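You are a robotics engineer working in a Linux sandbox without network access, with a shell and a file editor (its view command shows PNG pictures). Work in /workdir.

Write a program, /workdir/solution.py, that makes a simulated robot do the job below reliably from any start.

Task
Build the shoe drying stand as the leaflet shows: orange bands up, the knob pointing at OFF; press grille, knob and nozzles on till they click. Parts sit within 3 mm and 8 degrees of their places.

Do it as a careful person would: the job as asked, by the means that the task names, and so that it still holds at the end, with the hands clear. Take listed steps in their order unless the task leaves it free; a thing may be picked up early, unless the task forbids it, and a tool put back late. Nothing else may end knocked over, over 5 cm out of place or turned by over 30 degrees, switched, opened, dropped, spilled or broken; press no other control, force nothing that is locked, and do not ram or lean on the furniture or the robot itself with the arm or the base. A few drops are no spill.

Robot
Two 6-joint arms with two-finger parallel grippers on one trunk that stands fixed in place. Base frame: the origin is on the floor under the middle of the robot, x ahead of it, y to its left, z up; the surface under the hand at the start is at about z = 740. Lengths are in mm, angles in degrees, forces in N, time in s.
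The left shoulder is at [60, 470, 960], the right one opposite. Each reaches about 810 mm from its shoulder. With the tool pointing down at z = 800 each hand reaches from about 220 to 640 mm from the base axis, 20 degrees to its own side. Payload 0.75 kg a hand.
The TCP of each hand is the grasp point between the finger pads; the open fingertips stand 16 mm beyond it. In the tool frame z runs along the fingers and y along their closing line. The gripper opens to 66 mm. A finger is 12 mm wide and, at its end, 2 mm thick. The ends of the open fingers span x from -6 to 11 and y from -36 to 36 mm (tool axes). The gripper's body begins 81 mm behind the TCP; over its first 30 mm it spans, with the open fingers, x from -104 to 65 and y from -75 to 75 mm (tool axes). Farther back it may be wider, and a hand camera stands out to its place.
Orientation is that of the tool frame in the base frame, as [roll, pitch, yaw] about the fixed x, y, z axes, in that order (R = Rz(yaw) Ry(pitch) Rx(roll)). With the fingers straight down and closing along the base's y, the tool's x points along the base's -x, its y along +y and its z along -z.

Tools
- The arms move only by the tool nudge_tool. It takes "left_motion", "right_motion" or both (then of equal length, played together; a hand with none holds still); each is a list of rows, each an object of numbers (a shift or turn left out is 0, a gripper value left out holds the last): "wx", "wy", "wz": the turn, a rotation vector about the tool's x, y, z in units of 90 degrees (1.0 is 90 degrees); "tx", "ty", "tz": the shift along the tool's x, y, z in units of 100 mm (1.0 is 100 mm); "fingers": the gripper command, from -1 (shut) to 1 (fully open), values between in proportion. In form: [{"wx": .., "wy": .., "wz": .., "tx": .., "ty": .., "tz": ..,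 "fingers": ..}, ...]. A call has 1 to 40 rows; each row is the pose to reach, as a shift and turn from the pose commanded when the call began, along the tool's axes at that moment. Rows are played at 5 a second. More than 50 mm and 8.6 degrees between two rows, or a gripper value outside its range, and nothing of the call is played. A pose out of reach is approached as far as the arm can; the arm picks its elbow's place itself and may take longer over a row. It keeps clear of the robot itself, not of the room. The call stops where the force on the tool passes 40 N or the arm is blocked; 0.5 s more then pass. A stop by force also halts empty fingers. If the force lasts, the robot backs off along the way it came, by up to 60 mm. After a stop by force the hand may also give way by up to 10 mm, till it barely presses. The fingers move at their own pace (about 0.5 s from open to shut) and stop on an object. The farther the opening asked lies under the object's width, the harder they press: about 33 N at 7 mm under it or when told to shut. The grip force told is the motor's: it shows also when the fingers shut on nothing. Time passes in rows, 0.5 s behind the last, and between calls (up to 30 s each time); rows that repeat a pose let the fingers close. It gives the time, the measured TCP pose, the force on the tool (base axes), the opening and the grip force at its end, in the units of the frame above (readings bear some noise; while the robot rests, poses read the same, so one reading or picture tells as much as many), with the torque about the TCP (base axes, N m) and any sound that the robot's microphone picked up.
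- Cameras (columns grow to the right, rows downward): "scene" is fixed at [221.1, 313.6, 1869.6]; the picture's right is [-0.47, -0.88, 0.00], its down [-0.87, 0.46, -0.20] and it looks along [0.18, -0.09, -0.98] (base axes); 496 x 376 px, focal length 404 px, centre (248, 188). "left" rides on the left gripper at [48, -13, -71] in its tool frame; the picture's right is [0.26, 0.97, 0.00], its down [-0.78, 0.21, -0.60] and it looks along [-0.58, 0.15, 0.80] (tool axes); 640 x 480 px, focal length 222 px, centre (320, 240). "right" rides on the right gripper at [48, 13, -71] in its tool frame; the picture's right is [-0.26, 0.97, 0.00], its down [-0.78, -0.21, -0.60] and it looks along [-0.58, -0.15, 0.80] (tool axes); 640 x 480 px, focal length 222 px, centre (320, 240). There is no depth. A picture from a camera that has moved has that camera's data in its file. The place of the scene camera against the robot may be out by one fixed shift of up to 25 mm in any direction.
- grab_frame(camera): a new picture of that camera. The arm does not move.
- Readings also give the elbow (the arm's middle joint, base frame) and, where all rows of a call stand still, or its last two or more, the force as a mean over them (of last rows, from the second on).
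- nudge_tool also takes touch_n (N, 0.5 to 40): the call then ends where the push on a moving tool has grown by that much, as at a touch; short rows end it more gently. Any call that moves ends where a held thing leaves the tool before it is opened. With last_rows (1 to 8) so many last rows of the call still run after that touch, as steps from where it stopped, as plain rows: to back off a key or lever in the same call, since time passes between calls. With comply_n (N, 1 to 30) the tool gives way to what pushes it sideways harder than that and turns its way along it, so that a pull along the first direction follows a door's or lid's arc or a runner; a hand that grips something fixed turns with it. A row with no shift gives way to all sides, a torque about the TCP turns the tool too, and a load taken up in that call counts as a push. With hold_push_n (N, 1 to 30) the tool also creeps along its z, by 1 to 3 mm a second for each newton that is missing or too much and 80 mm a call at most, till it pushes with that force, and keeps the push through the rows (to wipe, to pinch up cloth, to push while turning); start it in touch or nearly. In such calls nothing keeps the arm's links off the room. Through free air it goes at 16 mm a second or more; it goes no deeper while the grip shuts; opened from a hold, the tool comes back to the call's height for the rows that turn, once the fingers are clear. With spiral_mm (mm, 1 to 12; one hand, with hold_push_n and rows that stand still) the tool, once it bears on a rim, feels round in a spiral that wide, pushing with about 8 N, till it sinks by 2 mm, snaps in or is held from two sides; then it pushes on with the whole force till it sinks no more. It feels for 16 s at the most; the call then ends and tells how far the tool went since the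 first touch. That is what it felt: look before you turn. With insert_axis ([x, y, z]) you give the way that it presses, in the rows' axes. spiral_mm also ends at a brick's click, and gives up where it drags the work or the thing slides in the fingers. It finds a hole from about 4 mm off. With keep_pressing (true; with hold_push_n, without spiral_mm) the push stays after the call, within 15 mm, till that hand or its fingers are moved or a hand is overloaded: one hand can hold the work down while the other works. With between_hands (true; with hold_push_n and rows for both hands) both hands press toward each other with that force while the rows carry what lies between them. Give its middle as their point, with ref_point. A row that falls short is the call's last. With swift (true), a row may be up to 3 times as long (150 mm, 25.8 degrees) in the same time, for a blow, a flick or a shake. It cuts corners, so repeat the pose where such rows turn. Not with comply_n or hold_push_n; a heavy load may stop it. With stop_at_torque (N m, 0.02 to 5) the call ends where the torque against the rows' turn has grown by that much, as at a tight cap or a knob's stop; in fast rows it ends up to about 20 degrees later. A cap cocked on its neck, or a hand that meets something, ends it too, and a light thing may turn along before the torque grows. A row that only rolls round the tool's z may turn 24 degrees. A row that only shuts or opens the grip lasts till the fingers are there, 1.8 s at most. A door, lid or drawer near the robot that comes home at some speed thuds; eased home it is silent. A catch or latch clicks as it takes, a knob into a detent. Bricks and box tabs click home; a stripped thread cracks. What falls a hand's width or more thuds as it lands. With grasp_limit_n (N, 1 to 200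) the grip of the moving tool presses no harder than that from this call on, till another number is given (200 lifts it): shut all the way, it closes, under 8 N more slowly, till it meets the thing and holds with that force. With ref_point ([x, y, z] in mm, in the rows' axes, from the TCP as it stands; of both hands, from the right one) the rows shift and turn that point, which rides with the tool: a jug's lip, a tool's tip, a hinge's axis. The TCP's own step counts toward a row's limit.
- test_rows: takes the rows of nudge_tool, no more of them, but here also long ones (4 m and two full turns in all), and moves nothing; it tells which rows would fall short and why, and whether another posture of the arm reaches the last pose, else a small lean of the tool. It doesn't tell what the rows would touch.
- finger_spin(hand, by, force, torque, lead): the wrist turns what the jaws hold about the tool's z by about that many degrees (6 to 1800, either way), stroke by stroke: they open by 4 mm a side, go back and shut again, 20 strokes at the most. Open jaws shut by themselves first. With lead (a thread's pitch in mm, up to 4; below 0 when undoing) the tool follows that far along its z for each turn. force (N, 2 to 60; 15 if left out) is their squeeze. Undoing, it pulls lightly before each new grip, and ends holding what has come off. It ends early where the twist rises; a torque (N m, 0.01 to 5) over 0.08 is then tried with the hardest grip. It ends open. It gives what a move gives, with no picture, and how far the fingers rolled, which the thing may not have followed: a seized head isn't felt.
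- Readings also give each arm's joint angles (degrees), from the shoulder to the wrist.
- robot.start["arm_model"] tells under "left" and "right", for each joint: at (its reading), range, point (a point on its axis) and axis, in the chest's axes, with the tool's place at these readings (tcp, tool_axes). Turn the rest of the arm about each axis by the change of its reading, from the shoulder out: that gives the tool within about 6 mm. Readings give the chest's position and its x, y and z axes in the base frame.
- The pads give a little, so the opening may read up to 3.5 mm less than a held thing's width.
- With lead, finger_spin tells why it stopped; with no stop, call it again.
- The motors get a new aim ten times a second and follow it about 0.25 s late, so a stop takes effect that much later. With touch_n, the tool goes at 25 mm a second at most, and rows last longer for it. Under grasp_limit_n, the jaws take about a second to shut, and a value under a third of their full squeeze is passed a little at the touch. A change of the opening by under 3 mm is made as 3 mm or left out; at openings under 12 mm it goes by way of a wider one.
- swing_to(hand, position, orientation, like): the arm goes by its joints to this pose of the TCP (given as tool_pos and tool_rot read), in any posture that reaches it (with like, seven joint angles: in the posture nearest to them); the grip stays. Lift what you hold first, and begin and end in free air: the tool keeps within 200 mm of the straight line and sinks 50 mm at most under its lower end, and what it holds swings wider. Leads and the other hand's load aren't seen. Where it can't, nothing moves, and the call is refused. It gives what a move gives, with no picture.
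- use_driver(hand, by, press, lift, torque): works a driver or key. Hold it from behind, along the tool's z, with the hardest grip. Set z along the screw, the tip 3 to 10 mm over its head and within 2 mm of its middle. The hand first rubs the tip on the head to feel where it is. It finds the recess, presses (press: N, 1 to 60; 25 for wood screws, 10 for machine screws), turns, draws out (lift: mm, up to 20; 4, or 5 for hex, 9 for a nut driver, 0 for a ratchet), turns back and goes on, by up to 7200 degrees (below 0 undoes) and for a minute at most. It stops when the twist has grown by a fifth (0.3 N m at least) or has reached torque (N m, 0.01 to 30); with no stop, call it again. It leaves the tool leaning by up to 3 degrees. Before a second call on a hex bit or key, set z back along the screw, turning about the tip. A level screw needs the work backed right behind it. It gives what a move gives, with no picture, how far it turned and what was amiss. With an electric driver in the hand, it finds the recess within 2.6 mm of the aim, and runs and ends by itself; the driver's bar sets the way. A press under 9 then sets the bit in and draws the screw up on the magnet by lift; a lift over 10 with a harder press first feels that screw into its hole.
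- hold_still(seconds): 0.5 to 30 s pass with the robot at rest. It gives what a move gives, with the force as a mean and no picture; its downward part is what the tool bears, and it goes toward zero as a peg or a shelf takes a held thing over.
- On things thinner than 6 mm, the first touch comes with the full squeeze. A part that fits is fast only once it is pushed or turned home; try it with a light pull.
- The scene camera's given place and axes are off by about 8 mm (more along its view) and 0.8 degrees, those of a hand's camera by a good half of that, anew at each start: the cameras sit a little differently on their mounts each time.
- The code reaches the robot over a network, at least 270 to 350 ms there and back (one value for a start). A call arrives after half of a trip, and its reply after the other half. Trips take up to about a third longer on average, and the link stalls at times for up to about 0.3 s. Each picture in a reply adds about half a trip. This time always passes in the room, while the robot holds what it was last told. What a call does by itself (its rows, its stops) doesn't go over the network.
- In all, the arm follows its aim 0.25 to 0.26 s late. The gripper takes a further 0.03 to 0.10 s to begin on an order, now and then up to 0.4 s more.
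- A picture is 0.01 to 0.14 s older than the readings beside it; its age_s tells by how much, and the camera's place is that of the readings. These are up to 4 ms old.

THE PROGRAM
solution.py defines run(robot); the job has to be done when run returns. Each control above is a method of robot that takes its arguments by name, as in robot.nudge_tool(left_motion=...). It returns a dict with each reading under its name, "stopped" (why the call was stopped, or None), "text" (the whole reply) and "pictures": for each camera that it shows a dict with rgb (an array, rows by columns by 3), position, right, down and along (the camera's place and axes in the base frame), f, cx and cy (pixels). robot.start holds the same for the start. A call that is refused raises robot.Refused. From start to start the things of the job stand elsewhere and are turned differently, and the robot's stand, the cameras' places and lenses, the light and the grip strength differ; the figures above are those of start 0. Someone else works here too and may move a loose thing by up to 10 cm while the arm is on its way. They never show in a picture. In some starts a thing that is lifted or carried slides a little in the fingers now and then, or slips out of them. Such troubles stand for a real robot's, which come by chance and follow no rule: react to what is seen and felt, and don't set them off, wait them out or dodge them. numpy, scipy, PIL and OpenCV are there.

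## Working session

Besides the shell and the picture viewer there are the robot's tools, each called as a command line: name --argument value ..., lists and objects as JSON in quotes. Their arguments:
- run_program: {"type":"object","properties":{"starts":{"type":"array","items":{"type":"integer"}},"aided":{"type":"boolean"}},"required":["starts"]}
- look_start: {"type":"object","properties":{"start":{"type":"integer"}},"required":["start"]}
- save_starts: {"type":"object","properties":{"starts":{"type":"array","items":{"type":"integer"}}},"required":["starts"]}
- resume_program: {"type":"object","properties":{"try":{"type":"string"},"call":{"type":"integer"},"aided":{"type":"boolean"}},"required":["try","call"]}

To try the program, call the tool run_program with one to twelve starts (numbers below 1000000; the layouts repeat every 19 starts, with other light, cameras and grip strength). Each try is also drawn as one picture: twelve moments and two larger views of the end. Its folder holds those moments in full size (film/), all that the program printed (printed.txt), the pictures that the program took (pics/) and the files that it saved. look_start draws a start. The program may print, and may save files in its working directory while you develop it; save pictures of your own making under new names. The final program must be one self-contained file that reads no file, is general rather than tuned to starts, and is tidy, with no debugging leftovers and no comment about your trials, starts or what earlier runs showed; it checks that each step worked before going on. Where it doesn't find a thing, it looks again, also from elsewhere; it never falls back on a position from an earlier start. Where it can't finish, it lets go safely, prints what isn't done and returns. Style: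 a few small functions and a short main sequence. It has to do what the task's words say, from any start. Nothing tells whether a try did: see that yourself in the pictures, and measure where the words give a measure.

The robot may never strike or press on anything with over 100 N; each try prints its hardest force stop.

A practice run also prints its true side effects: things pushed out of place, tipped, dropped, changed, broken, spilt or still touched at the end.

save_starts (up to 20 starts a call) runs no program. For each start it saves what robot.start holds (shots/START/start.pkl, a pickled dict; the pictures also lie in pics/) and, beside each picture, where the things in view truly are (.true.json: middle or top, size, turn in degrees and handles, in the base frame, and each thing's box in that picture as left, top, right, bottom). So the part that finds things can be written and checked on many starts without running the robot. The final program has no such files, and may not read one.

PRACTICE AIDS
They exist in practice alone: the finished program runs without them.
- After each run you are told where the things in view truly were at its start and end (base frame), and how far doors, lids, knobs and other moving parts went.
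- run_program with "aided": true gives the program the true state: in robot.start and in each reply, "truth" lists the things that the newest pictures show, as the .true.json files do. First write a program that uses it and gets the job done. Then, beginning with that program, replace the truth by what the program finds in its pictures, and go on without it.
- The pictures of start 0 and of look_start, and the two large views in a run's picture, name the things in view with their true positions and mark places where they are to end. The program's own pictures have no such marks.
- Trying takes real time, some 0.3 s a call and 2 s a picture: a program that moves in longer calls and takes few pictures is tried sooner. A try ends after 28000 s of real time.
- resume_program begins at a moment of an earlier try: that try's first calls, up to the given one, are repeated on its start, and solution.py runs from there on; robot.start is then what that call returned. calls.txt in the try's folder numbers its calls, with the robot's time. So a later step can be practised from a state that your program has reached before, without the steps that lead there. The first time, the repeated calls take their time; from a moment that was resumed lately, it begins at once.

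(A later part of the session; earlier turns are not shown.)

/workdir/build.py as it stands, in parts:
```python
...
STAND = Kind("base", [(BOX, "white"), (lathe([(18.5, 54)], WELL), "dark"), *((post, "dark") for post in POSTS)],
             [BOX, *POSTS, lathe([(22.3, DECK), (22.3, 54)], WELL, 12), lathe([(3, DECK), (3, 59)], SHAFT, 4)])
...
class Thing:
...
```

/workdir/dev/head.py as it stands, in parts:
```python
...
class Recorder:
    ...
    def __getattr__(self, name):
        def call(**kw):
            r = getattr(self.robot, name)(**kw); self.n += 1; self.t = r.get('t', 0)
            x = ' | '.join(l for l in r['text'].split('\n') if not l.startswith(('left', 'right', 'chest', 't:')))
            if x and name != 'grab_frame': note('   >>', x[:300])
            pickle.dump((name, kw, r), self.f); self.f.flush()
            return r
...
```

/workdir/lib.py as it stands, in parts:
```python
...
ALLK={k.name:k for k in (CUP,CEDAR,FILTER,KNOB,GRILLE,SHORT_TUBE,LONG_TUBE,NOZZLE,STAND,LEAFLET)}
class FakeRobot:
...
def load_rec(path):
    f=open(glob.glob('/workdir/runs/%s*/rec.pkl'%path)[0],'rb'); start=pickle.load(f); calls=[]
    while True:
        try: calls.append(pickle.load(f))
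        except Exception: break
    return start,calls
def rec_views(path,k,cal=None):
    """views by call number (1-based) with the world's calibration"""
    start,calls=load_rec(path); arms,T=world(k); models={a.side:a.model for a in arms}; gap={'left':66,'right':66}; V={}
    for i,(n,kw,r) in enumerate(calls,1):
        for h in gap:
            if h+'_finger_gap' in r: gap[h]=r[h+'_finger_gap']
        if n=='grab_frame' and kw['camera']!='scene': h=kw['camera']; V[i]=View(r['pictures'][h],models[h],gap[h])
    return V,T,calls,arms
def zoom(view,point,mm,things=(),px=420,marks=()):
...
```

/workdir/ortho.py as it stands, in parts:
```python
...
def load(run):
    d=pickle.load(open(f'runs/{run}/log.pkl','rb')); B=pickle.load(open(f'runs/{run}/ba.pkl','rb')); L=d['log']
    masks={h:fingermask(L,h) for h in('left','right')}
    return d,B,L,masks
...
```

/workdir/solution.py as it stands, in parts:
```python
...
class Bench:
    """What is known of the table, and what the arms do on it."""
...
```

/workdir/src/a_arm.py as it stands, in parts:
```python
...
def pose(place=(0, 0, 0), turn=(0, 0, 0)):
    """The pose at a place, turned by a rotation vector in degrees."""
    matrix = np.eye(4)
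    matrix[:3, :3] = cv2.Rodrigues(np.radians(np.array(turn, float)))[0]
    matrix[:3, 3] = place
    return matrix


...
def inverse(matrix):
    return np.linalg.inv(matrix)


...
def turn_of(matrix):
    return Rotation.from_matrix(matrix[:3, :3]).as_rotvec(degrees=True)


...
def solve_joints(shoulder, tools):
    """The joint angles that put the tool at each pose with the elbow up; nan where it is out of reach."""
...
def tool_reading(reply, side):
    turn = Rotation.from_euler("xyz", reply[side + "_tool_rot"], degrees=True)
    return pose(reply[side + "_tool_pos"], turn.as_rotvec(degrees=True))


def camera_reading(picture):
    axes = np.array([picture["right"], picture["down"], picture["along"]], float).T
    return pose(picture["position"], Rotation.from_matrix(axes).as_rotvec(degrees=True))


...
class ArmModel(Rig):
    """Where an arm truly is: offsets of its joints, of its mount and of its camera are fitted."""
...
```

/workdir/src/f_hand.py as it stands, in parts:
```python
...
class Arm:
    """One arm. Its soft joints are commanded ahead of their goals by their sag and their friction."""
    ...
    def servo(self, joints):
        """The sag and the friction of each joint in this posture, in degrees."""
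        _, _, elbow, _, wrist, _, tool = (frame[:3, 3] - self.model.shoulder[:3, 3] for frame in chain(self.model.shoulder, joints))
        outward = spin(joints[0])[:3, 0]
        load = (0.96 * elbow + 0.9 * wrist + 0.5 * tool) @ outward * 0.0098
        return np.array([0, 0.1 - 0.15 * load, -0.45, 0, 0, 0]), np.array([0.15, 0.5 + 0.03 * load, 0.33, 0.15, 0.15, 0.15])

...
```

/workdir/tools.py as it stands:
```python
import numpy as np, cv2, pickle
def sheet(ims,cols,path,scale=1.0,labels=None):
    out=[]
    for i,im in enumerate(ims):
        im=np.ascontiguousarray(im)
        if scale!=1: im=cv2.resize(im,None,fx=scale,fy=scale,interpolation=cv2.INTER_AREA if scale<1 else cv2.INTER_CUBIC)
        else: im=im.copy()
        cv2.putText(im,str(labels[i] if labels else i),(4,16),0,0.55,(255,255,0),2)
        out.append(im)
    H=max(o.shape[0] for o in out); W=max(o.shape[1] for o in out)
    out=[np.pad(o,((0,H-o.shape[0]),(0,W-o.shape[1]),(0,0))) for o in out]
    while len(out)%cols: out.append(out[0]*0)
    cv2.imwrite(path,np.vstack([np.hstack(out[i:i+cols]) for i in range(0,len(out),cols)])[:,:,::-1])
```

```bash
cd /workdir && sed -i "s/self.t = r.get('t', 0)/self.t = r.get('t', self.t)/" dev/head.py; short(){ grep -v -E ' (in hand|stand) ' $1 | sed 's/^[0-9]* t[0-9]* //' | tr '\n' ';' | sed 's/=====/\n=====/g' | cut -c1-900; }; short runs/012_start0/printed.txt; echo; short runs/012_start1/printed.txt
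```

```text
===== filter left True 4.29 27.00 27.00;refit [-0.   -0.08 -0.07] 0.79;closed [-0.62  1.13  0.21] 34.60;above [-0.06  0.66  2.97];probe [-0.26  0.8  -5.38] [1.4, 0.8, 3.1];down 0.90 [-1.8, 1.4, 4.1];pressed 5 False 0.92;seated [-0.39 -0.18  0.14  0.68  0.56  0.63] 0.69;
===== grille left True 0.25 0.00 0.00;refit [-0.    0.2   0.31] 0.59;closed [ 0.29 -0.7   0.59] 49.30;above [-0.24  0.86  4.43];probe [ 0.16  0.16 -4.58] [1.4, -0.4, 3.5];down 1.54 [-0.2, 0.3, 4.9];pressed 18 False 1.88;   >> heard: snap;pressed 26 False 0.60;pressed 32 False 0.48;TROUBLE the grille does not go home;
===== knob left True 0.01 0.00 0.00;refit [ 1.72  0.72 -0.29] 0.75;closed [ 0.43 -0.19 -0.14] 26.00;above [-0.    0.16  2.56];probe [-0.62 -0.05 -4.79] [1.1, -0.1, 2.8];down 1.06 [0.5, -0.7, 6.1];   >> heard: snap;pressed 18 False -0.14;pressed 26 False -1.39;pressed 32 False -1.80;TROUBLE the knob does not go home;
===== drip cup left True 0.15 12.00 12.00;refit [-0.    1.03  0.66] 0.86;closed [ 1.08  0.49 -0.02] 54.50;above [0.73 0.07 4.65];probe [-0.26 -0.12 -5.21] [-1.6, 0.2, 3.1];down 0.88 [2.2, -0.3, 3.6];pressed 5 False -0.11;seated [-0.05 -0.1  -0.62  0.13 -0.38 -1.02] 0.84;
===== short tube left True 0.00 0.00 0.00;refit [-0.    0.06  0.56] 0.67;closed [-0.55  0.02  0.35] 29.40;above [-0.41  0.41  3.8 ];probe [ 0.51 -0.14 -5.95] [1.2, -0.2, 1.9];down 0.77 [1.0, 0.5, 2.2];pressed 5 False -0.31;seated [ 0.3  -1.12 -0.49  1.46 -0.58  1.1 ] 0.50;
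===== cedar insert left True 0.43 0.00 0.00;refit [-0.    0.5   0.53] 0.69;closed [-0.91 -0.43  0.25] 22.50;above [0.16 0.47 3.07];probe [ 0.38  0.14 -4.76] [1.2, 0.5, 3.1];down 0.10 [1.4, -0.4, 3.1];pressed 5 False -0.98;seated [ 0.07 -0.08  0.3   0.27 -0.75 -0.11] 0.56;
===== nozzle left True 0.90 45.00 45.00;refit [-0.78  0.09  1.47] 0.71;closed [-0.99 -0.34 -1.58] 37.90;above [ 0.29 -0.05  3.44];probe [1.66 1.46 0.36] [-1.8, -0.4, 9.4];above [ 0.13 -0.62  3.82];probe [1.29 1.55 0.99] [1.2, -2.6, 9.8];above [0.93 1.72 4.25];probe [1.85 3.15 1.22] [-0.5, -1.5, 12.3];above [-1.4  -1.81  3.7 ];probe [-0.25  0.01  1.48] [-1.7, -1.7, 11.4];above [ 0.5  -0.84  2.07];probe [3.02 2.44 1.32] [-8.9, 3.9, 11.5];above [-1.12  3.72  4.11];probe [-0.7   4.16  1.12] [4.3, -4.0, 12.0];above [-0.36 -2.43  2.64];probe [ 1.32 -0.87  0.72] [-2.2, -0.5, 10.1];above [0.87 2.93 1.85];probe [1.55 3.79 0.63] [-4.6, 2.3, 10.7];above [-2.45 -0.33  4.66];probe [-1.77  0.88  0.97] [-0.1, -2.2, 12.0];above [ 4.3  -0.48  3.78];probe [ 4.39 -0.29  1.09] [-1.2, -1.6, 11.2];above [-1.62  2.1   2.4 ];probe [-1.81  2.16  1.12] [-7.0, 2.9, 13.2];TROUBLE the nozzle does not go in;
===== drip cup left True 0.15 12.00 12.00;refit [-0.    0.65  0.32] 0.86;closed [ 0.7   0.22 -1.15] 54.50;above [-1.14  0.04  4.83];probe [-0.98 -0.5  -3.93] [-1.0, 0.7, 1.9];down 2.52 [-0.4, 0.9, 1.8];pressed 5 False 1.07;seated [-0.15 -0.18 -0.26 -0.55 -1.2  -1.15] 0.80;
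===== long tube left True 0.07 12.00 12.00;refit [-0.    0.51  0.32] 0.69;closed [ 0.62  0.84 -0.75] 30.80;above [0.78 0.78 3.3 ];probe [ 0.67 -0.04 -3.19] [-5.9, 5.1, 0.4];down 1.75 [1.4, -1.8, 3.2];pressed 5 False -0.51;seated [-1.21 -1.23  0.06  1.2  -0.52  0.97] 0.56;
===== cedar insert left True 0.88 12.00 12.00;refit [0.   0.15 1.27] 0.72;closed [ 0.53  0.79 -1.38] 22.40;above [-0.02  0.81  2.85];probe [-0.61 -0.03 -4.52] [1.3, -1.2, 3.5];down 0.27 [1.5, -1.5, 3.3];pressed 5 False -0.89;seated [-0.31 -0.15  0.6  -1.5   1.23 -0.21] 0.59;
===== nozzle left True 0.99 39.00 51.00;refit [ 0.05 -0.23  0.87] 0.72;closed [2.03 1.35 0.03] 37.90;above [ 0.45 -0.3   5.21];probe [1.27 0.95 0.94] [0.8, -2.9, 7.2];above [-0.09  0.26  1.71];probe [1.8  1.62 1.24] [-0.1, -0.8, 8.0];above [-0.36  2.22  4.59];probe [-0.42  2.38  0.99] [-2.3, 3.7, 7.3];above [-2.03 -1.35  3.44];probe [ 0.1  -0.18  0.48] [0.2, -1.8, 7.2];above [2.4  0.77 4.81];probe [2.92 1.21 1.18] [-2.2, 2.2, 7.1];above [-1.73  0.55  4.41];probe [-0.5   2.62  1.16] [-1.1, -1.7, 7.8];above [ 1.13 -2.58  4.34];probe [ 1.74 -1.15  0.71] [-0.7, -2.0, 7.4];above [1.47 2.18 3.41];probe [2.74 3.7  0.82] [-1.2, 1.6, 7.4];above [-2.73 -1.19  3.71];probe [-1.55 -0.36  0.86] [-2.7, 1.9, 6.2];above [ 2.63 -1.09  3.61];probe [ 3.02 -0.27  0.53] [0.3, -0.9, 6.6];above [-1.04  2.75  2.93];probe [-0.43  4.1   0.84] [-1.6, 0.0, 8.9];TROUBLE the nozzle does not go in;


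===== filter left True 1.29 0.00 0.00;refit [-0.    0.17 -0.07] 0.74;closed [ 0.33  0.86 -0.02] 0.00;TROUBLE the fingers missed the filter;
===== grille left True 0.25 0.00 0.00;refit [ 0.   -0.07  0.28] 0.60;closed [0.53 0.58 0.83] 50.50;above [-0.    0.94  4.68];probe [1.21 2.07 0.8 ] [-0.6, 0.8, 11.3];above [0.31 0.81 2.89];probe [0.41 2.28 1.65] [-1.7, 1.3, 12.3];above [-1.04 -0.47  1.52];probe [0.08 3.02 0.3 ] [-1.5, 1.7, 14.1];above [-1.05 -1.64  2.45];probe [-0.35 -0.27  1.04] [-9.6, 4.5, 11.4];above [1.93 0.65 5.  ];probe [2.81 2.31 0.7 ] [-0.7, 1.5, 12.8];above [-2.35  0.31  2.87];probe [-1.1   3.23  0.35] [4.1, -0.7, 11.8];above [-0.24 -2.69  4.85];probe [ 0.66 -1.51  0.85] [-3.1, 3.0, 10.6];above [1.34 2.43 4.21];probe [1.7  3.61 0.21] [3.6, -2.3, 12.0];above [-4.26 -0.15  4.96];probe [-3.57  0.95  1.45] [-3.3, 3.5, 10.0];above [ 2.69 -1.19  4.22];probe [ 3.79 -0.74  1.2 ] [-0.2, 0.3, 11.4];above [-1.1   1.07  2.12];probe [-0.49  3.14  0.51] [-8.2, 4.7, 9.7];TROUBLE the grille does not go in;
===== knob right False 2.11 12.00 12.00;refit [0.6  0.18 0.1 ] 0.76;closed [1.19 0.79 2.91] 26.30;put down [0.33 1.91 1.65];rests [ 3.16  0.03 -0.56] 0.77;
===== knob left True 0.63 12.00 12.00;refit [ 0.79 -0.8   0.44] 0.76;closed [ 0.02 -0.81  1.68] 26.30;above [-0.53 -1.17  2.78];probe [ 0.47 -0.53  0.04] [-8.9, 8.3, 8.0];above [1.08 1.1  8.08];probe [-0.02  0.45  0.29] [1.9, -0.7, 7.0];above [-0.76  1.71  3.5 ];probe [1.2  3.3  0.26] [2.7, -1.9, 8.4];above [-1.62 -0.11  7.31];probe [-2.06 -0.78 -0.49] [-1.6, 1.7, 4.7];above [1.49 0.24 3.98];probe [2.21 1.76 0.31] [-0.8, 1.1, 6.4];above [-1.28  0.83  4.46];probe [-2.32  1.82  0.45] [-3.6, 4.0, 7.0];above [-1.39 -3.52  0.31];probe [ 0.97 -0.46  0.12] [2.7, -2.1, 8.8];above [0.57 0.93 0.3 ];probe [ 2.24  1.76 -0.11] [-9.5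, 9.2, 7.9];above [-1.92 -2.46  4.28];probe [-2.04 -2.28  1.62] [-6.6, 7.1, 6.2];above [ 3.06 -1.99  3.12];probe [ 4.1  -0.85  0.36] [5.2, -4.7, 10.8];above [-1.13  3.58  3.22];probe [-0.64  4.61  0.14] [-8.3, 6.3, 3.9];TROUBLE the knob does not go in;
===== drip cup left True 0.13 0.00 0.00;refit [ 0.   -0.02  0.79] 0.86;closed [ 0.96 -0.32  0.01] 54.50;above [-1.52 -1.05  1.33];probe [ 0.27 -0.18 -3.11] [-7.6, 2.1, 3.6];down 2.67 [0.4, -0.3, 3.1];pressed 5 False 1.07;seated [-0.51 -0.22 -1.15  0.35 -0.34 -0.58] 0.84;
===== short tube left True 0.00 0.00 0.00;refit [-0.   -0.05  0.04] 0.46;closed [ 1.3  -0.68  1.53] 30.30;above [-0.47 -0.18  3.11];probe [-0.26  0.9  -2.66] [1.0, -0.1, 2.9];above [0.4  0.12 4.38];probe [ 0.48  0.02 -3.29] [3.6, -1.0, 2.8];down 1.60 [2.1, -0.1, 3.1];pressed 5 False 0.80;seated [-0.05 -1.1  -0.1   0.56  0.56  1.58] 0.29;
===== cedar insert left True 0.73 0.00 0.00;refit [-0.   -0.23  0.21] 0.68;closed [1.09 0.99 0.1 ] 22.60;above [-0.43  0.54  4.68];probe [ 0.06 -0.86 -4.1 ] [1.9, -0.6, 3.6];down 2.19 [1.5, -0.4, 3.5];pressed 5 False -0.20;seated [-0.06 -0.15  0.35 -0.94  0.41 -0.82] 0.56;
===== nozzle left True 2.28 0.00 90.00;refit [ 0.19 -0.16  0.18] 0.68;closed [ 0.57 -0.36 -0.1 ] 38.00;above [0.32 0.36 4.13];probe [1.22 1.78 2.46] [-5.6, 5.3, 9.1];above [-0.6   0.15  3.25];probe [0.55 1.82 3.02] [-4.6, 2.5, 9.7];above [-0.09  1.27  4.54];probe [-0.07  3.65  3.61] [-7.8, 6.9, 9.2];above [-0.91 -0.88  4.4 ];probe [-0.85 -0.05  3.67] [-5.1, 5.5, 9.6];above [1.76 0.12 5.32];probe [1.68 3.05 4.91] [-7.3, 6.9, 10.7];above [-1.76  1.99  5.53];probe [-1.86  4.41  5.22] [-3.2, 2.1, 11.0];above [-0.29 -1.55  5.67];probe [-0.28 -0.8   5.6 ] [-5.1, 4.4, 12.2];above [1.31 2.67 5.76];probe [1.31 4.   5.33] [-9.1, 8.4, 12.9];above [-2.37 -0.5   6.19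];probe [-2.31  0.7   6.13] [-8.2, 6.5, 12.5];above [0.4  0.34 6.6 ];probe [0.66 1.23 6.45] [-8.8, 8.3, 14.0];above [-1.69  4.31  7.6 ];probe [-1.51  4.44  7.55] [-3.6, 2.3, 11.5];TROUBLE the nozzle does not go in;
===== drip cup left True 1.08 39.00 39.00;refit [ 0.    0.22 -0.7 ] 0.85;closed [-1.36  1.33 -1.13] 54.40;above [ 1.63 -2.16  1.31];probe [-1.34  0.26 -2.38] [1.3, -1.7, 1.9];above [ 0.04 -0.79  1.88];probe [-0.62 -0.71 -2.25] [-2.7, 1.2, 3.2];above [0.99 1.1  2.93];probe [ 0.37  0.8  -2.68] [0.4, -0.3, 3.7];above [-1.11 -0.24  6.69];probe [-1.   -1.62 -0.44] [-6.0, 4.1, 3.4];above [ 2.29 -0.42  2.95];probe [3.64 0.93 0.09] [-4.0, 2.0, 3.9];above [-2.17  1.21  5.28];probe [-2.12  2.2  -0.15] [-1.9, 1.1, 4.5];above [ 0.8  -1.7   6.17];probe [ 1.36 -2.32  0.62] [1.8, -0.8, 4.6];above [0.41 1.94 2.72];probe [2.94 2.95 0.5 ] [1.4, 0.7, 4.8];above [-3.75 -0.33  4.21];probe [-4.14  0.08 -0.06] [-6.6, 4.9, 6.0];above [ 2.74 -1.79  3.53];probe [3.24 0.39 1.28] [1.4, 0.1, 4.4];above [-1.66  3.39  2.06];probe [ 0.22  0.28 -4.65] [-3.3, 1.6, 2.6];down 0.96 [-6.2, 4.5, 2.9];pressed 5 False 0.64;seat
===== long tube left True 0.94 45.00 45.00;refit [-0.   -0.28  0.78] 0.80;closed [ 0.54 -1.74 -0.99] 30.20;above [-0.66  0.12  4.07];probe [-1.04 -0.18 -3.41] [1.1, -0.9, 3.6];down 2.28 [2.3, -0.2, 3.1];pressed 5 False -1.69;seated [ 0.75  0.39  0.83 -1.08  0.97  0.38] 0.79;
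===== cedar insert left True 2.33 51.00 51.00;refit [0.   0.44 0.66] 0.64;closed [ 0.59  2.67 -2.1 ] 22.40;above [-0.12  1.77  5.71];probe [ 0.04  0.65 -2.63] [2.0, 0.2, 4.5];above [-0.09 -0.19  3.97];probe [ 0.48 -0.84 -3.93] [-1.0, 0.5, 3.4];down 1.33 [3.5, -2.5, 3.0];pressed 5 False 1.72;seated [ 0.05 -0.02  0.68 -1.26 -0.37  1.22] 0.53;
===== nozzle left True 1.51 33.00 57.00;refit [-0.35  0.42  0.01] 0.65;closed [ 0.88 -0.79 -0.34] 38.10;above [0.17 0.64 3.98];probe [ 0.42 -0.76 -3.31] [-0.7, 0.5, 3.2];down 10.00 [1.2, 1.5, 7.4];pressed 18 False 3.50;   >> heard: snap;pressed 26 False -2.41;pressed 32 False -2.75;TROUBLE the nozzle does not go home;
```

```bash
cd /workdir
cat >> lib.py <<'EOF'
class Replay:
    """plays back a recorded run to the same program"""
    def __init__(self,path):
        self.start,self.calls=load_rec(path); self.n=0; self.Refused=RuntimeError; self.t=0
    def __getattr__(self,name):
        def call(**kw):
            n,k,r=self.calls[self.n]; self.n+=1; assert n==name,(self.n,n,name); self.t=r.get('t',self.t); return r
        return call
EOF
cat > t12.py <<'EOF'
from lib import *
import importlib.util
run=sys.argv[1]; want=list(map(int,sys.argv[2:]))
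spec=importlib.util.spec_from_file_location('sol',f'runs/{run}/solution.py'); S=importlib.util.module_from_spec(spec); spec.loader.exec_module(S)
R=Replay(run); S.Recorder=lambda r:r; S.note=lambda *a:None
ims=[];lab=[]; old=S.Bench.refit_stand; snaps={}
def refit(self,view):
    old(self,view); arm=[a for a in self.arms if a.held][0]
    snaps[R.n]=dict(side=arm.side,tool=arm.tool,grip=arm.grip,kind=arm.held.kind.name,stand=self.stand.pose,seated=[(p.kind.name,p.pose) for p in self.seated.values()])
    if R.n in want: ims.append(zoom(view,arm.held.middle,60,[arm.held,self.stand,*self.seated.values()],px=640)); lab.append(R.n)
S.Bench.refit_stand=refit
S.run(R); pickle.dump(snaps,open(f'runs/{run}/snaps.pkl','wb')); print([(n,s['kind'][:3]) for n,s in snaps.items()])
if ims: sheet(ims,3,'v/a.png',1,lab)
EOF
python t12.py 012_start0 234 244 > o1.txt & python t12.py 012_start1 > o2.txt; wait; cat o1.txt o2.txt
```

```text
[(9, 'fil'), (24, 'gri'), (44, 'kno'), (65, 'dri'), (80, 'sho'), (98, 'ced'), (114, 'noz'), (119, 'noz'), (125, 'noz'), (129, 'noz'), (134, 'noz'), (140, 'noz'), (146, 'noz'), (152, 'noz'), (158, 'noz'), (163, 'noz'), (169, 'noz'), (185, 'dri'), (202, 'lon'), (217, 'ced'), (234, 'noz'), (238, 'noz'), (244, 'noz'), (249, 'noz'), (254, 'noz'), (259, 'noz'), (263, 'noz'), (267, 'noz'), (272, 'noz'), (277, 'noz'), (283, 'noz')]
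[(16, 'gri'), (20, 'gri'), (25, 'gri'), (31, 'gri'), (36, 'gri'), (40, 'gri'), (46, 'gri'), (50, 'gri'), (55, 'gri'), (61, 'gri'), (67, 'gri'), (96, 'kno'), (102, 'kno'), (108, 'kno'), (113, 'kno'), (119, 'kno'), (124, 'kno'), (128, 'kno'), (134, 'kno'), (140, 'kno'), (146, 'kno'), (152, 'kno'), (167, 'dri'), (184, 'sho'), (189, 'sho'), (205, 'ced'), (223, 'noz'), (227, 'noz'), (232, 'noz'), (236, 'noz'), (240, 'noz'), (244, 'noz'), (248, 'noz'), (254, 'noz'), (260, 'noz'), (266, 'noz'), (272, 'noz'), (289, 'dri'), (295, 'dri'), (301, 'dri'), (307, 'dri'), (313, 'dri'), (318, 'dri'), (322, 'dri'), (328, 'dri'), (334, 'dri'), (340, 'dri'), (345, 'dri'), (364, 'lon'), (381, 'ced'), (387, 'ced'), (404, 'noz')]
```

```bash
cd /workdir && cat > t13.py <<'EOF'
from lib import *
ims=[];lab=[]
for run,k,ns in (('012_start0',0,(114,119,238)),('012_start1',1,(16,20,96))):
    V,T,calls,arms=rec_views(run,k); S=pickle.load(open(f'runs/{run}/snaps.pkl','rb'))
    for n in ns:
        s=S[n]; p=Thing(ALLK[s['kind']],s['tool']@s['grip']); st=Thing(STAND,s['stand'])
        ims.append(zoom(V[n],p.middle,55,[p,st]+[Thing(ALLK[a],P) for a,P in s['seated']],px=640)); lab.append(n)
sheet(ims,3,'v/a.png',1,lab)
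EOF
python t13.py
```

```text
(no output)
```

View /workdir/v/a.png

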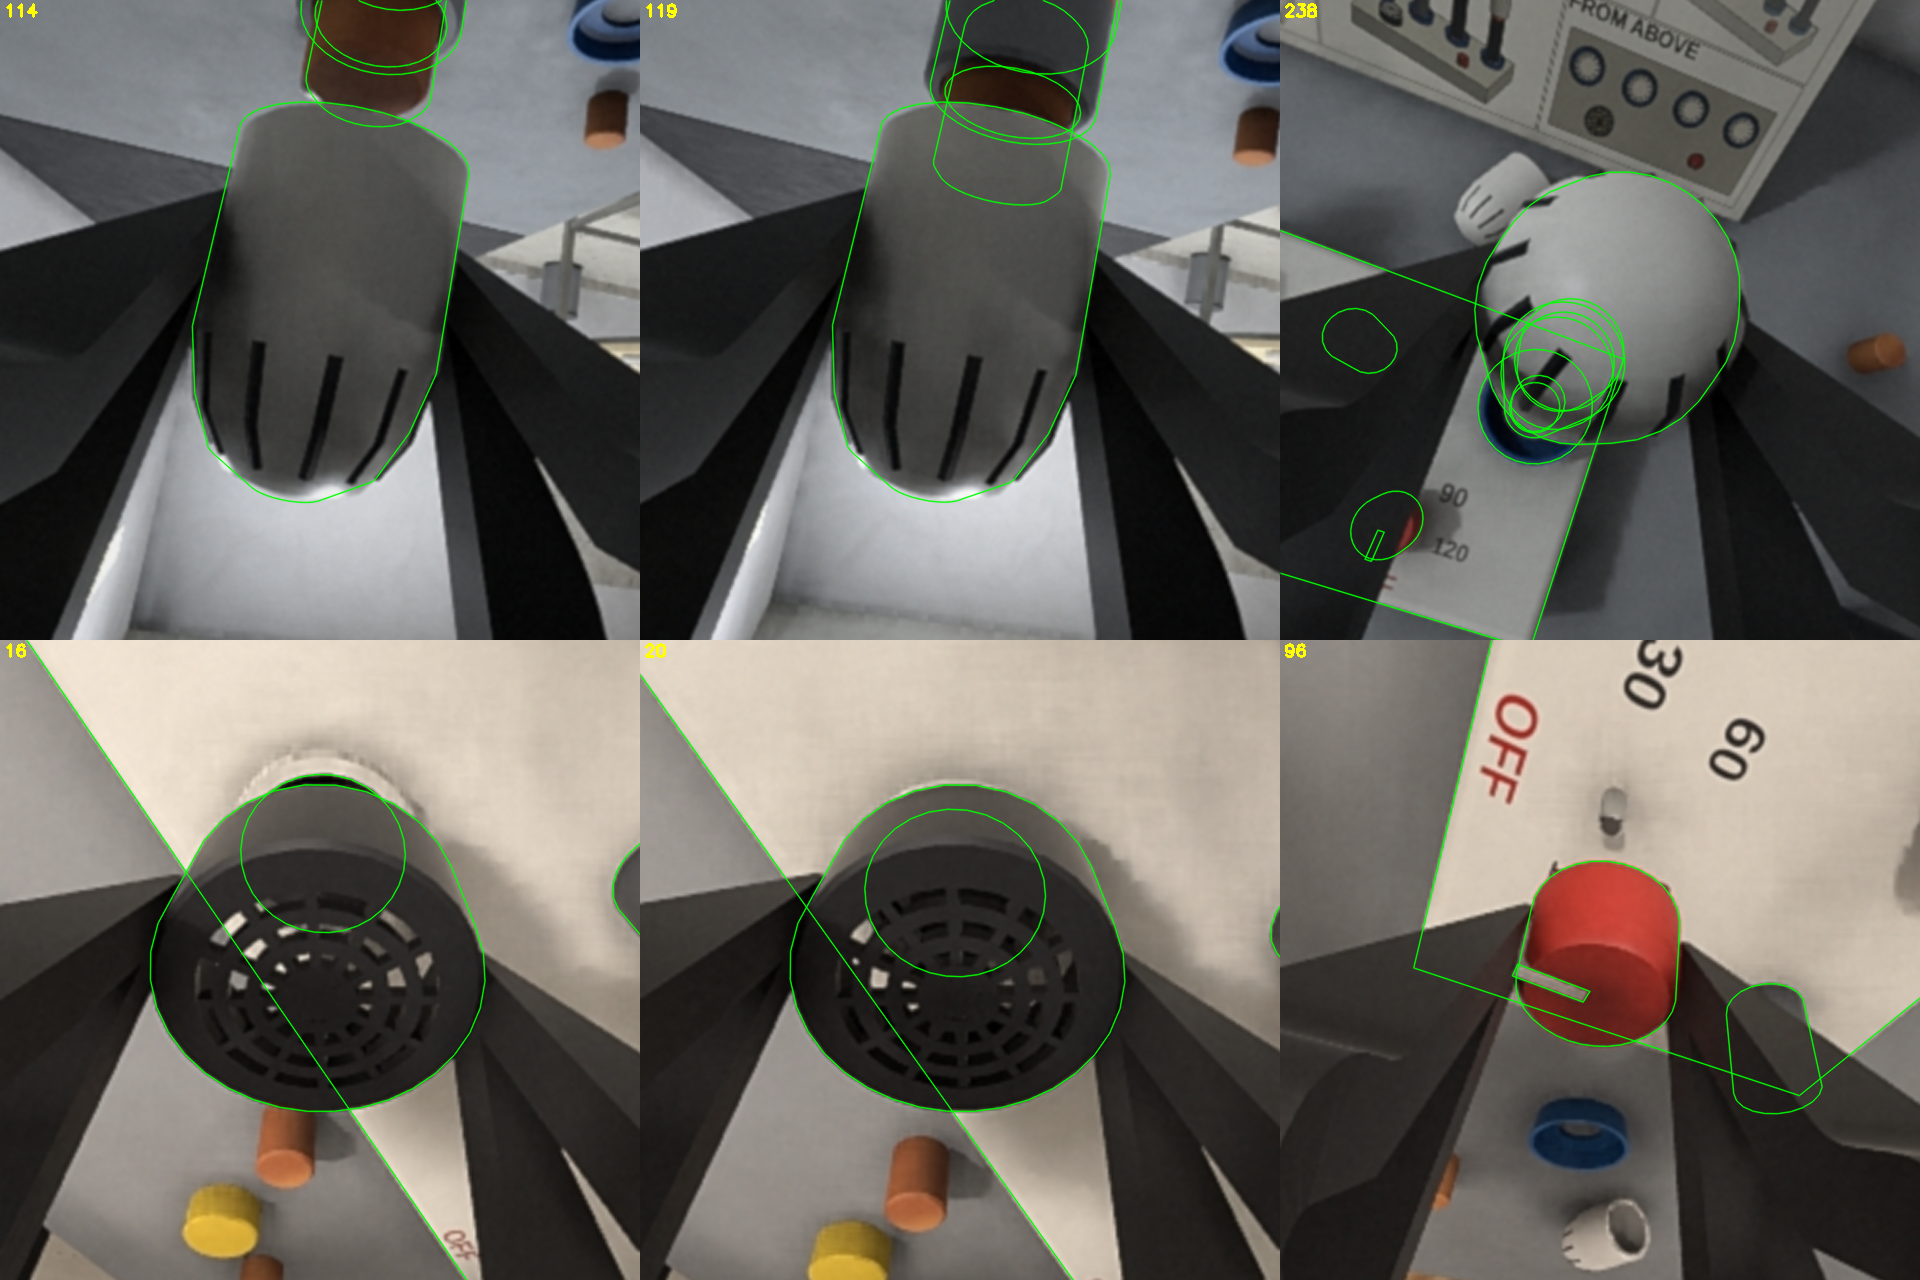

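```bash
cd /workdir && cat > t14.py <<'EOF'
from lib import *
def servo_data(run,side='left'):
    start,calls=load_rec(run); r0=FakeRobot(0); r0.start=start; arm=Arm(r0,side); m=arm.model; cmd=None; R=[]; qp=None
    for i,(n,kw,r) in enumerate(calls,1):
        rows=[]
        if n=='swing_to' and kw['hand']==side: cmd=pose(kw['position'],Rotation.from_euler('xyz',kw['orientation'],degrees=True).as_rotvec(degrees=True)); C=[cmd]
        elif n=='nudge_tool' and side+'_motion' in kw:
            if 'hold_push_n' in kw or r['stopped']: cmd=None
            if cmd is None: continue
            C=[cmd]+[cmd@pose([100*row.get(k,0) for k in('tx','ty','tz')],[90*row.get(k,0) for k in('wx','wy','wz')]) for row in kw[side+'_motion']]; cmd=C[-1]
        else: continue
        q=solve_joints(m.shoulder,tool_reading(r,side)); QC=solve_joints(m.shoulder,np.array(C))
        if qp is not None: R.append(dict(i=i,q=q,dq=q-qp,e=QC[-1]-q,sag=arm.servo(q)[0],fr=arm.servo(q)[1],QC=QC,F=np.array(r[side+'_wrist_force']),name=n,t=r['t']))
        qp=q
    return R
if __name__=='__main__':
  for run in sys.argv[1:]:
    R=[r for r in servo_data(run) if r['F'][2]<4.5 and r['name']!='swing_to']
    print(run,len(R))
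    for j in range(6):
        o=''
        for lo,hi in ((-99,-2),(-2,-.5),(-.5,-.15),(.15,.5),(.5,2),(2,99)):
            v=[r['e'][j]-r['sag'][j] for r in R if lo<r['dq'][j]<hi and len(r['QC'])>1 and (r['QC'][-1,j]-r['QC'][max(-4,-len(r['QC'])),j])*r['dq'][j]>=0]
            o+='  %5.2f±%.2f(%3d)'%(np.mean(v),np.std(v),len(v)) if v else ' '*17
        print(j,o,' model %.2f'%np.mean([r['fr'][j] for r in R]))
EOF
python t14.py 012_start0 012_start1; python - <<'EOF'
import sys; sys.argv=['']; sys.path.insert(0,'/workdir')
from t14 import *
for r in servo_data('012_start1'):
    if 96<r['i']<135: print(r['i'],len(r['QC'])-1,'dcmd',r['QC'][-1]-r['QC'][0],'dq',r['dq'],'e',r['e']-r['sag'],r['F'])
EOF
```

```text
012_start0 194
0   -0.08±0.10(  8)  -0.13±0.10(  3)  -0.09±0.10( 12)   0.20±0.10( 22)   0.26±0.03(  2)   0.11±0.17( 12)  model 0.15
1   -0.75±0.19( 14)  -0.77±0.10( 24)  -0.80±0.13(  4)   0.77±0.17( 22)   0.82±0.16( 26)   0.75±0.21( 38)  model 0.74
2   -0.41±0.32( 16)  -0.27±0.23( 28)  -0.35±0.28( 11)   0.39±0.19( 20)   0.40±0.23( 40)   0.40±0.27( 19)  model 0.33
3   -0.12±0.15( 12)   0.03±0.28( 24)   0.03±0.20( 22)   0.19±0.24( 17)   0.22±0.32( 19)   0.16±0.20(  8)  model 0.15
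4   -0.19±0.24( 42)  -0.12±0.15( 27)  -0.03±0.24( 14)   0.17±0.20(  8)   0.15±0.19( 25)   0.25±0.20( 14)  model 0.15
5   -0.26±0.16(  9)   0.06±0.18( 27)   0.01±0.18( 17)   0.03±0.26( 19)   0.09±0.25( 26)  -0.03±0.25( 20)  model 0.15
012_start1 265
0   -0.04±0.13( 12)  -0.18±0.10(  6)  -0.12±0.11( 32)   0.09±0.12( 31)   0.16±0.04(  3)   0.11±0.09(  9)  model 0.15
1   -0.83±0.17( 13)  -0.86±0.18( 48)  -0.61±0.41(  8)   1.10±0.19( 40)   1.07±0.19( 38)   0.92±0.24( 37)  model 0.79
2   -0.56±0.43( 16)  -0.30±0.34( 47)  -0.39±0.28( 26)   0.28±0.28( 32)   0.27±0.31( 50)   0.25±0.36( 25)  model 0.33
3   -0.32±0.24( 11)  -0.07±0.30( 38)  -0.19±0.22( 25)   0.08±0.17( 20)  -0.03±0.28( 31)   0.06±0.38( 13)  model 0.15
4   -0.28±0.26( 44)  -0.15±0.22( 44)  -0.05±0.25( 22)   0.16±0.27( 11)   0.17±0.25( 45)   0.16±0.36( 18)  model 0.15
5   -0.06±0.35( 20)  -0.05±0.25( 31)  -0.15±0.25( 27)   0.06±0.29( 22)  -0.01±0.35( 38)   0.06±0.28( 18)  model 0.15
97 6 dcmd [ 0.18  1.78  2.12 -0.79 -3.54 -0.5 ] dq [ 0.34  1.55  1.97 -1.13 -3.4   0.09] e [ 0.05  0.82  0.87 -0.07 -0.6  -0.27] [ 1.7 -1.4  3.3]
98 2 dcmd [-0.35 -0.    0.54 -0.   -0.45  0.  ] dq [-0.21  0.11  0.81 -0.02 -0.87 -0.31] e [-0.09  0.7   0.59 -0.05 -0.19  0.04] [ 3.  -2.   2.1]
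99 2 dcmd [ 0.37 -1.5  -0.83  0.    0.67  0.  ] dq [ 0.07 -0.07 -0.14  0.13  0.52 -0.05] e [ 0.21 -0.72 -0.1  -0.18 -0.04  0.09] [-1.3  0.6 -5. ]
100 5 dcmd [-0.02  2.2   0.8  -0.09 -1.41  0.42] dq [ 0.02  0.38 -0.17 -0.18 -0.33  0.24] e [ 0.17  1.1   0.87 -0.09 -1.12  0.27] [-8.9  8.3  8. ]
101 4 dcmd [-0.02 -2.76 -1.92  0.25  2.81 -0.68] dq [ 0.02 -0.6  -1.03  0.1   1.9  -0.26] e [ 0.13 -1.06 -0.01  0.06 -0.2  -0.16] [ 4.6 -2.9 -5.2]
103 3 dcmd [ 0.3   0.13  2.16 -1.1  -2.34  1.07] dq [ 0.26 -0.17  2.03 -0.66 -2.36  0.65] e [ 0.18 -0.77  0.12 -0.39 -0.18  0.27] [ 14.4 -11.7  -2.8]
104 2 dcmd [ 0.    0.   -0.77 -0.    0.   -0.  ] dq [ 0.02 -0.13 -0.1  -0.09 -0.32  0.14] e [ 0.16 -0.64 -0.55 -0.3   0.14  0.13] [ 1.  -0.5 -5. ]
105 2 dcmd [ 0.    1.56 -0.11  0.    0.54  0.  ] dq [ 0.01  0.09 -0.73 -0.12  0.77  0.03] e [ 0.15  0.83  0.07 -0.17 -0.09  0.1 ] [-11.8   9.8   0. ]
106 6 dcmd [-0.01  0.78  1.37 -0.1  -1.73  0.23] dq [ 0.05  0.25  1.05 -0.15 -1.26  0.38] e [ 0.09  1.36  0.38 -0.12 -0.56 -0.05] [ 1.9 -0.7  7. ]
107 4 dcmd [ 0.07 -3.04 -1.4   0.33  2.24 -0.39] dq [ 0.21 -0.61 -1.15  0.02  2.13 -0.1 ] e [-0.05 -1.07  0.13  0.19 -0.44 -0.35] [ 4.2 -2.5 -5.7]
109 3 dcmd [ 0.14  2.68 -0.21 -0.53 -0.61  0.46] dq [-0.01  0.4   0.29 -0.04 -0.83  0.06] e [ 0.1   1.22 -0.37 -0.31 -0.22  0.06] [-4.5  3.9  2.5]
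110 2 dcmd [ 0.    0.41 -0.41 -0.   -0.    0.  ] dq [ 0.02  0.51 -0.36 -0.05  0.15  0.06] e [ 0.08  1.13 -0.42 -0.26 -0.37 -0.  ] [-11.    8.6   1.8]
111 5 dcmd [-0.07  0.3   1.36 -0.1  -1.18  0.36] dq [ 0.03  0.2   0.36 -0.31 -1.26  0.33] e [-0.02  1.23  0.58 -0.05 -0.29  0.03] [ 2.7 -1.9  8.4]
112 4 dcmd [ 0.08 -2.9  -1.61  0.27  1.97 -0.48] dq [ 0.03 -0.62 -0.94  0.01  1.68  0.07] e [ 0.02 -1.05 -0.09  0.21  0.   -0.53] [ 4.2 -4.  -4.8]
114 3 dcmd [-0.37 -0.16  2.54  0.   -1.47 -0.2 ] dq [-0.11 -0.54  2.65  0.08 -1.7  -0.3 ] e [-0.24 -0.68 -0.21  0.13  0.23 -0.43] [ 13.6 -11.8  -4.1]
115 2 dcmd [-0.09  1.52 -1.1   0.    0.64  0.  ] dq [-0.31 -0.07  0.02  0.2   0.13 -0.41] e [-0.02  0.91 -1.32 -0.07  0.74 -0.02] [-4.6  4.2 -1.7]
116 2 dcmd [ 0.48  0.21 -0.56 -0.    0.25 -0.  ] dq [ 0.26 -0.08 -0.65 -0.01  0.41  0.12] e [ 0.2   1.2  -1.23 -0.06  0.58 -0.14] [-10.5   7.4  -0.3]
117 6 dcmd [-0.17  0.62  2.13 -0.4  -2.07  0.54] dq [ 0.01  0.27  1.04 -0.19 -1.4   0.18] e [ 0.03  1.55 -0.14 -0.28 -0.09  0.22] [-1.6  1.7  4.7]
118 4 dcmd [ 0.06 -3.24 -0.86  0.51  1.77 -0.67] dq [ 0.07 -0.57 -0.84  0.    1.89 -0.16] e [ 0.01 -1.13 -0.16  0.23 -0.22 -0.3 ] [ 1.2 -1.1 -5.7]
120 3 dcmd [-0.42  3.58 -2.38 -0.02  0.97  0.3 ] dq [-0.4   1.22 -1.78  0.35  0.47 -0.08] e [-0.01  1.25 -0.76 -0.14  0.27  0.08] [-11.6   9.6   0.5]
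121 2 dcmd [ 0.39  0.44 -0.43 -0.55  0.    0.  ] dq [ 0.28  0.23  0.04 -0.6  -0.24  0.02] e [ 0.1   1.46 -1.22 -0.08  0.51  0.06] [-8.9  6.8  0.6]
122 5 dcmd [-0.38  0.27  1.07  0.45 -1.49  0.43] dq [-0.03  0.33  0.11  0.17 -0.81  0.39] e [-0.24  1.41 -0.26  0.2  -0.16  0.1 ] [-0.8  1.1  6.4]
123 4 dcmd [ 0.13 -3.07 -0.77  0.08  1.85 -0.55] dq [-0.07 -0.78 -0.83  0.5   1.31 -0.52] e [-0.05 -0.88 -0.21 -0.23  0.37  0.06] [ 8.3 -6.8 -4.1]
125 4 dcmd [ 0.58  1.94  1.68 -0.52 -1.07  1.18] dq [ 0.2   0.04  1.42 -0.28 -0.77  0.78] e [ 0.34  1.01  0.06 -0.47  0.07  0.47] [ 3.3 -3.3  1.4]
126 5 dcmd [-0.    0.71  0.49 -0.1  -1.18  0.24] dq [ 0.18  0.02  0.81 -0.24 -1.07  0.38] e [ 0.15  1.7  -0.26 -0.34 -0.03  0.33] [-3.6  4.   7. ]
127 4 dcmd [ 0.01 -3.38 -0.76  0.56  1.72 -0.78] dq [ 0.08 -1.2  -0.31  0.17  1.35 -0.32] e [ 0.08 -0.48 -0.7   0.06  0.33 -0.14] [10.1 -8.3 -3.6]
129 4 dcmd [-0.73  2.28  0.28 -0.41 -0.82 -0.14] dq [-0.55  0.48 -0.12 -0.05 -0.51 -0.23] e [-0.1   1.32 -0.31 -0.31  0.02 -0.05] [-0.9  2.4  2.4]
130 2 dcmd [ 0.31  0.51  0.   -0.   -0.    0.  ] dq [-0.03  0.32  0.18  0.04 -0.32 -0.14] e [ 0.24  1.52 -0.49 -0.36  0.35  0.09] [ 1.6 -1.7  3.5]
131 2 dcmd [ 0.08  0.2  -0.16  0.    0.75  0.  ] dq [ 0.2   0.59 -0.25 -0.38  0.85  0.18] e [ 0.12  1.13 -0.4   0.02  0.25 -0.08] [-7.4  6.3  1.5]
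132 4 dcmd [-0.32  0.01  1.31  0.03 -1.93  0.54] dq [-0.01 -0.02  0.18  0.02 -1.24 -0.01] e [-0.2   1.15  0.72  0.04 -0.44  0.47] [ 2.7 -2.1  8.8]
133 4 dcmd [ 0.13 -2.83 -1.74  0.24  2.12 -0.93] dq [-0.05 -0.48 -1.22  0.17  1.91 -0.5 ] e [-0.02 -1.2   0.2   0.11 -0.23  0.04] [ 4.4 -3.7 -4.3]
```

```bash
cd /workdir && python - <<'EOF'
import sys; sys.argv=['']; sys.path.insert(0,'/workdir')
from t14 import *
for run in ('012_start0','012_start1'):
    start,calls=load_rec(run); m=ArmModel(start,'left'); last=None; D=[];J=[];K=[]
    nominal=camera_reading(dict(position=[48,-13,-71],right=[0.26,0.97,0],down=[-0.78,0.21,-0.6],along=[-0.58,0.15,0.8]))
    for n,kw,r in calls:
        if n=='grab_frame' and kw['camera']=='left':
            t=camera_reading(r['pictures']['left'])@inverse(m.bracket); u=tool_reading(last,'left')
            D.append(np.r_[(t-u)[:3,3],turn_of(t@inverse(u))]); a=np.array(last['left_joint angles'])
            qa=np.array([-a[0],a[1],a[3],a[4],a[5],a[6]]); J.append(solve_joints(m.shoulder,t)-qa); K.append(solve_joints(m.shoulder,u)-qa); keys=list(r)
        elif 'left_tool_pos' in r: last=r
    D,J,K=map(np.array,(D,J,K)); print(run,'cam-tool',D.mean(0),D.std(0)); print(J[:6]); print(' cam-joints',J.mean(0),J.std(0),' tool-joints',K.mean(0),K.std(0))
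print(keys); print(r if 'pictures' not in r else {k:v for k,v in r.items() if k not in('pictures','text')}); print(start['arm_model']['left'])
print({k:v for k,v in start['pictures']['left'].items() if k!='rgb'})
EOF
```

```text
012_start0 cam-tool [ 0.14 -0.51  0.22 -0.17  0.02  0.02] [0.47 0.45 0.49 0.12 0.08 0.1 ]
[[   0.1    -0.13    0.13   -5.28   -0.14   32.7 ]
 [   0.06   -0.      0.02  -60.53    0.    221.92]
 [   0.05   -0.03   -0.01  -55.01    0.01  213.86]
 [  -0.     -0.04    0.19   10.67   -0.06 -121.69]
 [   0.07   -0.08    0.01   10.8    -0.13  224.73]
 [   0.13   -0.11   -0.02   12.04    0.02  223.03]]
 cam-joints [ 0.03 -0.11  0.05 51.28 -0.06 21.37] [  0.04   0.05   0.07  60.31   0.16 187.18]  tool-joints [ 0.01 -0.12  0.14 51.39 -0.02 21.36] [  0.04   0.05   0.08  60.35   0.06 187.16]
012_start1 cam-tool [ 0.22 -0.32  0.26 -0.02  0.06  0.  ] [0.61 0.49 0.44 0.09 0.06 0.04]
[[   0.01    0.06   -0.23   -7.59    0.38  240.25]
 [  -0.13   -0.18    0.26   -6.61    0.   -123.67]
 [   0.09    0.12   -0.4    -7.84    0.37  199.48]
 [   0.04    0.05   -0.35   -5.55    0.3   196.87]
 [   0.02    0.05   -0.36   -6.44    0.36  196.91]
 [   0.02    0.06   -0.25   -5.26    0.34  196.9 ]]
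 cam-joints [  0.01  -0.05  -0.11   2.2    0.18 -21.35] [  0.08   0.13   0.25  81.39   0.16 197.89]  tool-joints [  0.01  -0.12   0.08   2.21   0.04 -21.31] [  0.04   0.05   0.07  81.41   0.07 197.75]
['stopped', 'text', 'taken', 'pictures']
{'stopped': None, 't': 779.5, 'left_tool_pos': [324.3, 656.8, 1058.5], 'left_tool_rot': [-176.6, -0.2, -143.9], 'left_wrist_force': [7.2, 3.8, 1.3], 'left_torque': [0.09, -0.25, 0.02], 'left_finger_gap': 57.0, 'left_finger_force': 0.1, 'left_joint angles': [-37.3, -6.6, 0.0, 97.9, 3.3, 89.0, -1.3], 'left_elbow': [80.0, 485.2, 1265.0], 'right_tool_pos': [329.0, -473.9, 1061.1], 'right_tool_rot': [-177.1, -1.6, -179.7], 'right_wrist_force': [-0.3, 0.3, -0.1], 'right_torque': [0.04, 0.01, 0.03], 'right_finger_gap': 43.1, 'right_finger_force': 0.0, 'right_joint angles': [1.2, -16.0, 0.0, 106.9, -2.8, 90.9, 0.8], 'right_elbow': [34.0, -471.1, 1265.1], "left joints allow a turn about the tool's z of": [170.0, -170.0], 'chest position': [-0.1, -0.0, 959.8], 'chest axes': [[1.0, 0.0, 0.0], [0.0, 1.0, 0.0], [0.0, 0.0, 1.0]]}
{'at': [53.66, 24.88, 0.0, 72.5, -0.01, 83.62, 53.33], 'range': [[-175.0, 175.0], [-104.0, 70.0], [0.0, 0.0], [2.0, 178.0], [-175.0, 175.0], [-105.0, 126.0], [-175.0, 175.0]], 'point': [[60.0, 470.0, -48.0], [60.0, 470.0, 0.0], [60.0, 470.0, 0.0], [166.8, 324.8, 247.1], [284.3, 165.0, 221.4], [343.1, 85.2, 208.6], [342.0, 86.6, 103.8]], 'axis': [[0.0, 0.0, -1.0], [0.8055, 0.5925, 0.0], [0.0, 0.0, 0.0], [0.8055, 0.5925, 0.0], [-0.5876, 0.7989, 0.1285], [0.8056, 0.5925, 0.0002], [0.0102, -0.0142, 0.9998]], 'slides': [False, False, False, False, False, False, False], 'tcp': [341.1, 88.0, 8.9], 'tool_axes': [[-0.9999, 0.0049, 0.0094], [0.0051, 0.9999, 0.0141], [-0.0094, 0.0141, -0.9999]]}
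{'position': array([ 293.9,   74. , 1040.3]), 'right': array([-0.25,  0.97,  0.02]), 'down': array([0.78, 0.19, 0.59]), 'along': array([ 0.57,  0.16, -0.81]), 'f': 222.2, 'cx': 320.0, 'cy': 240.0, 'age_s': 0.082}
```

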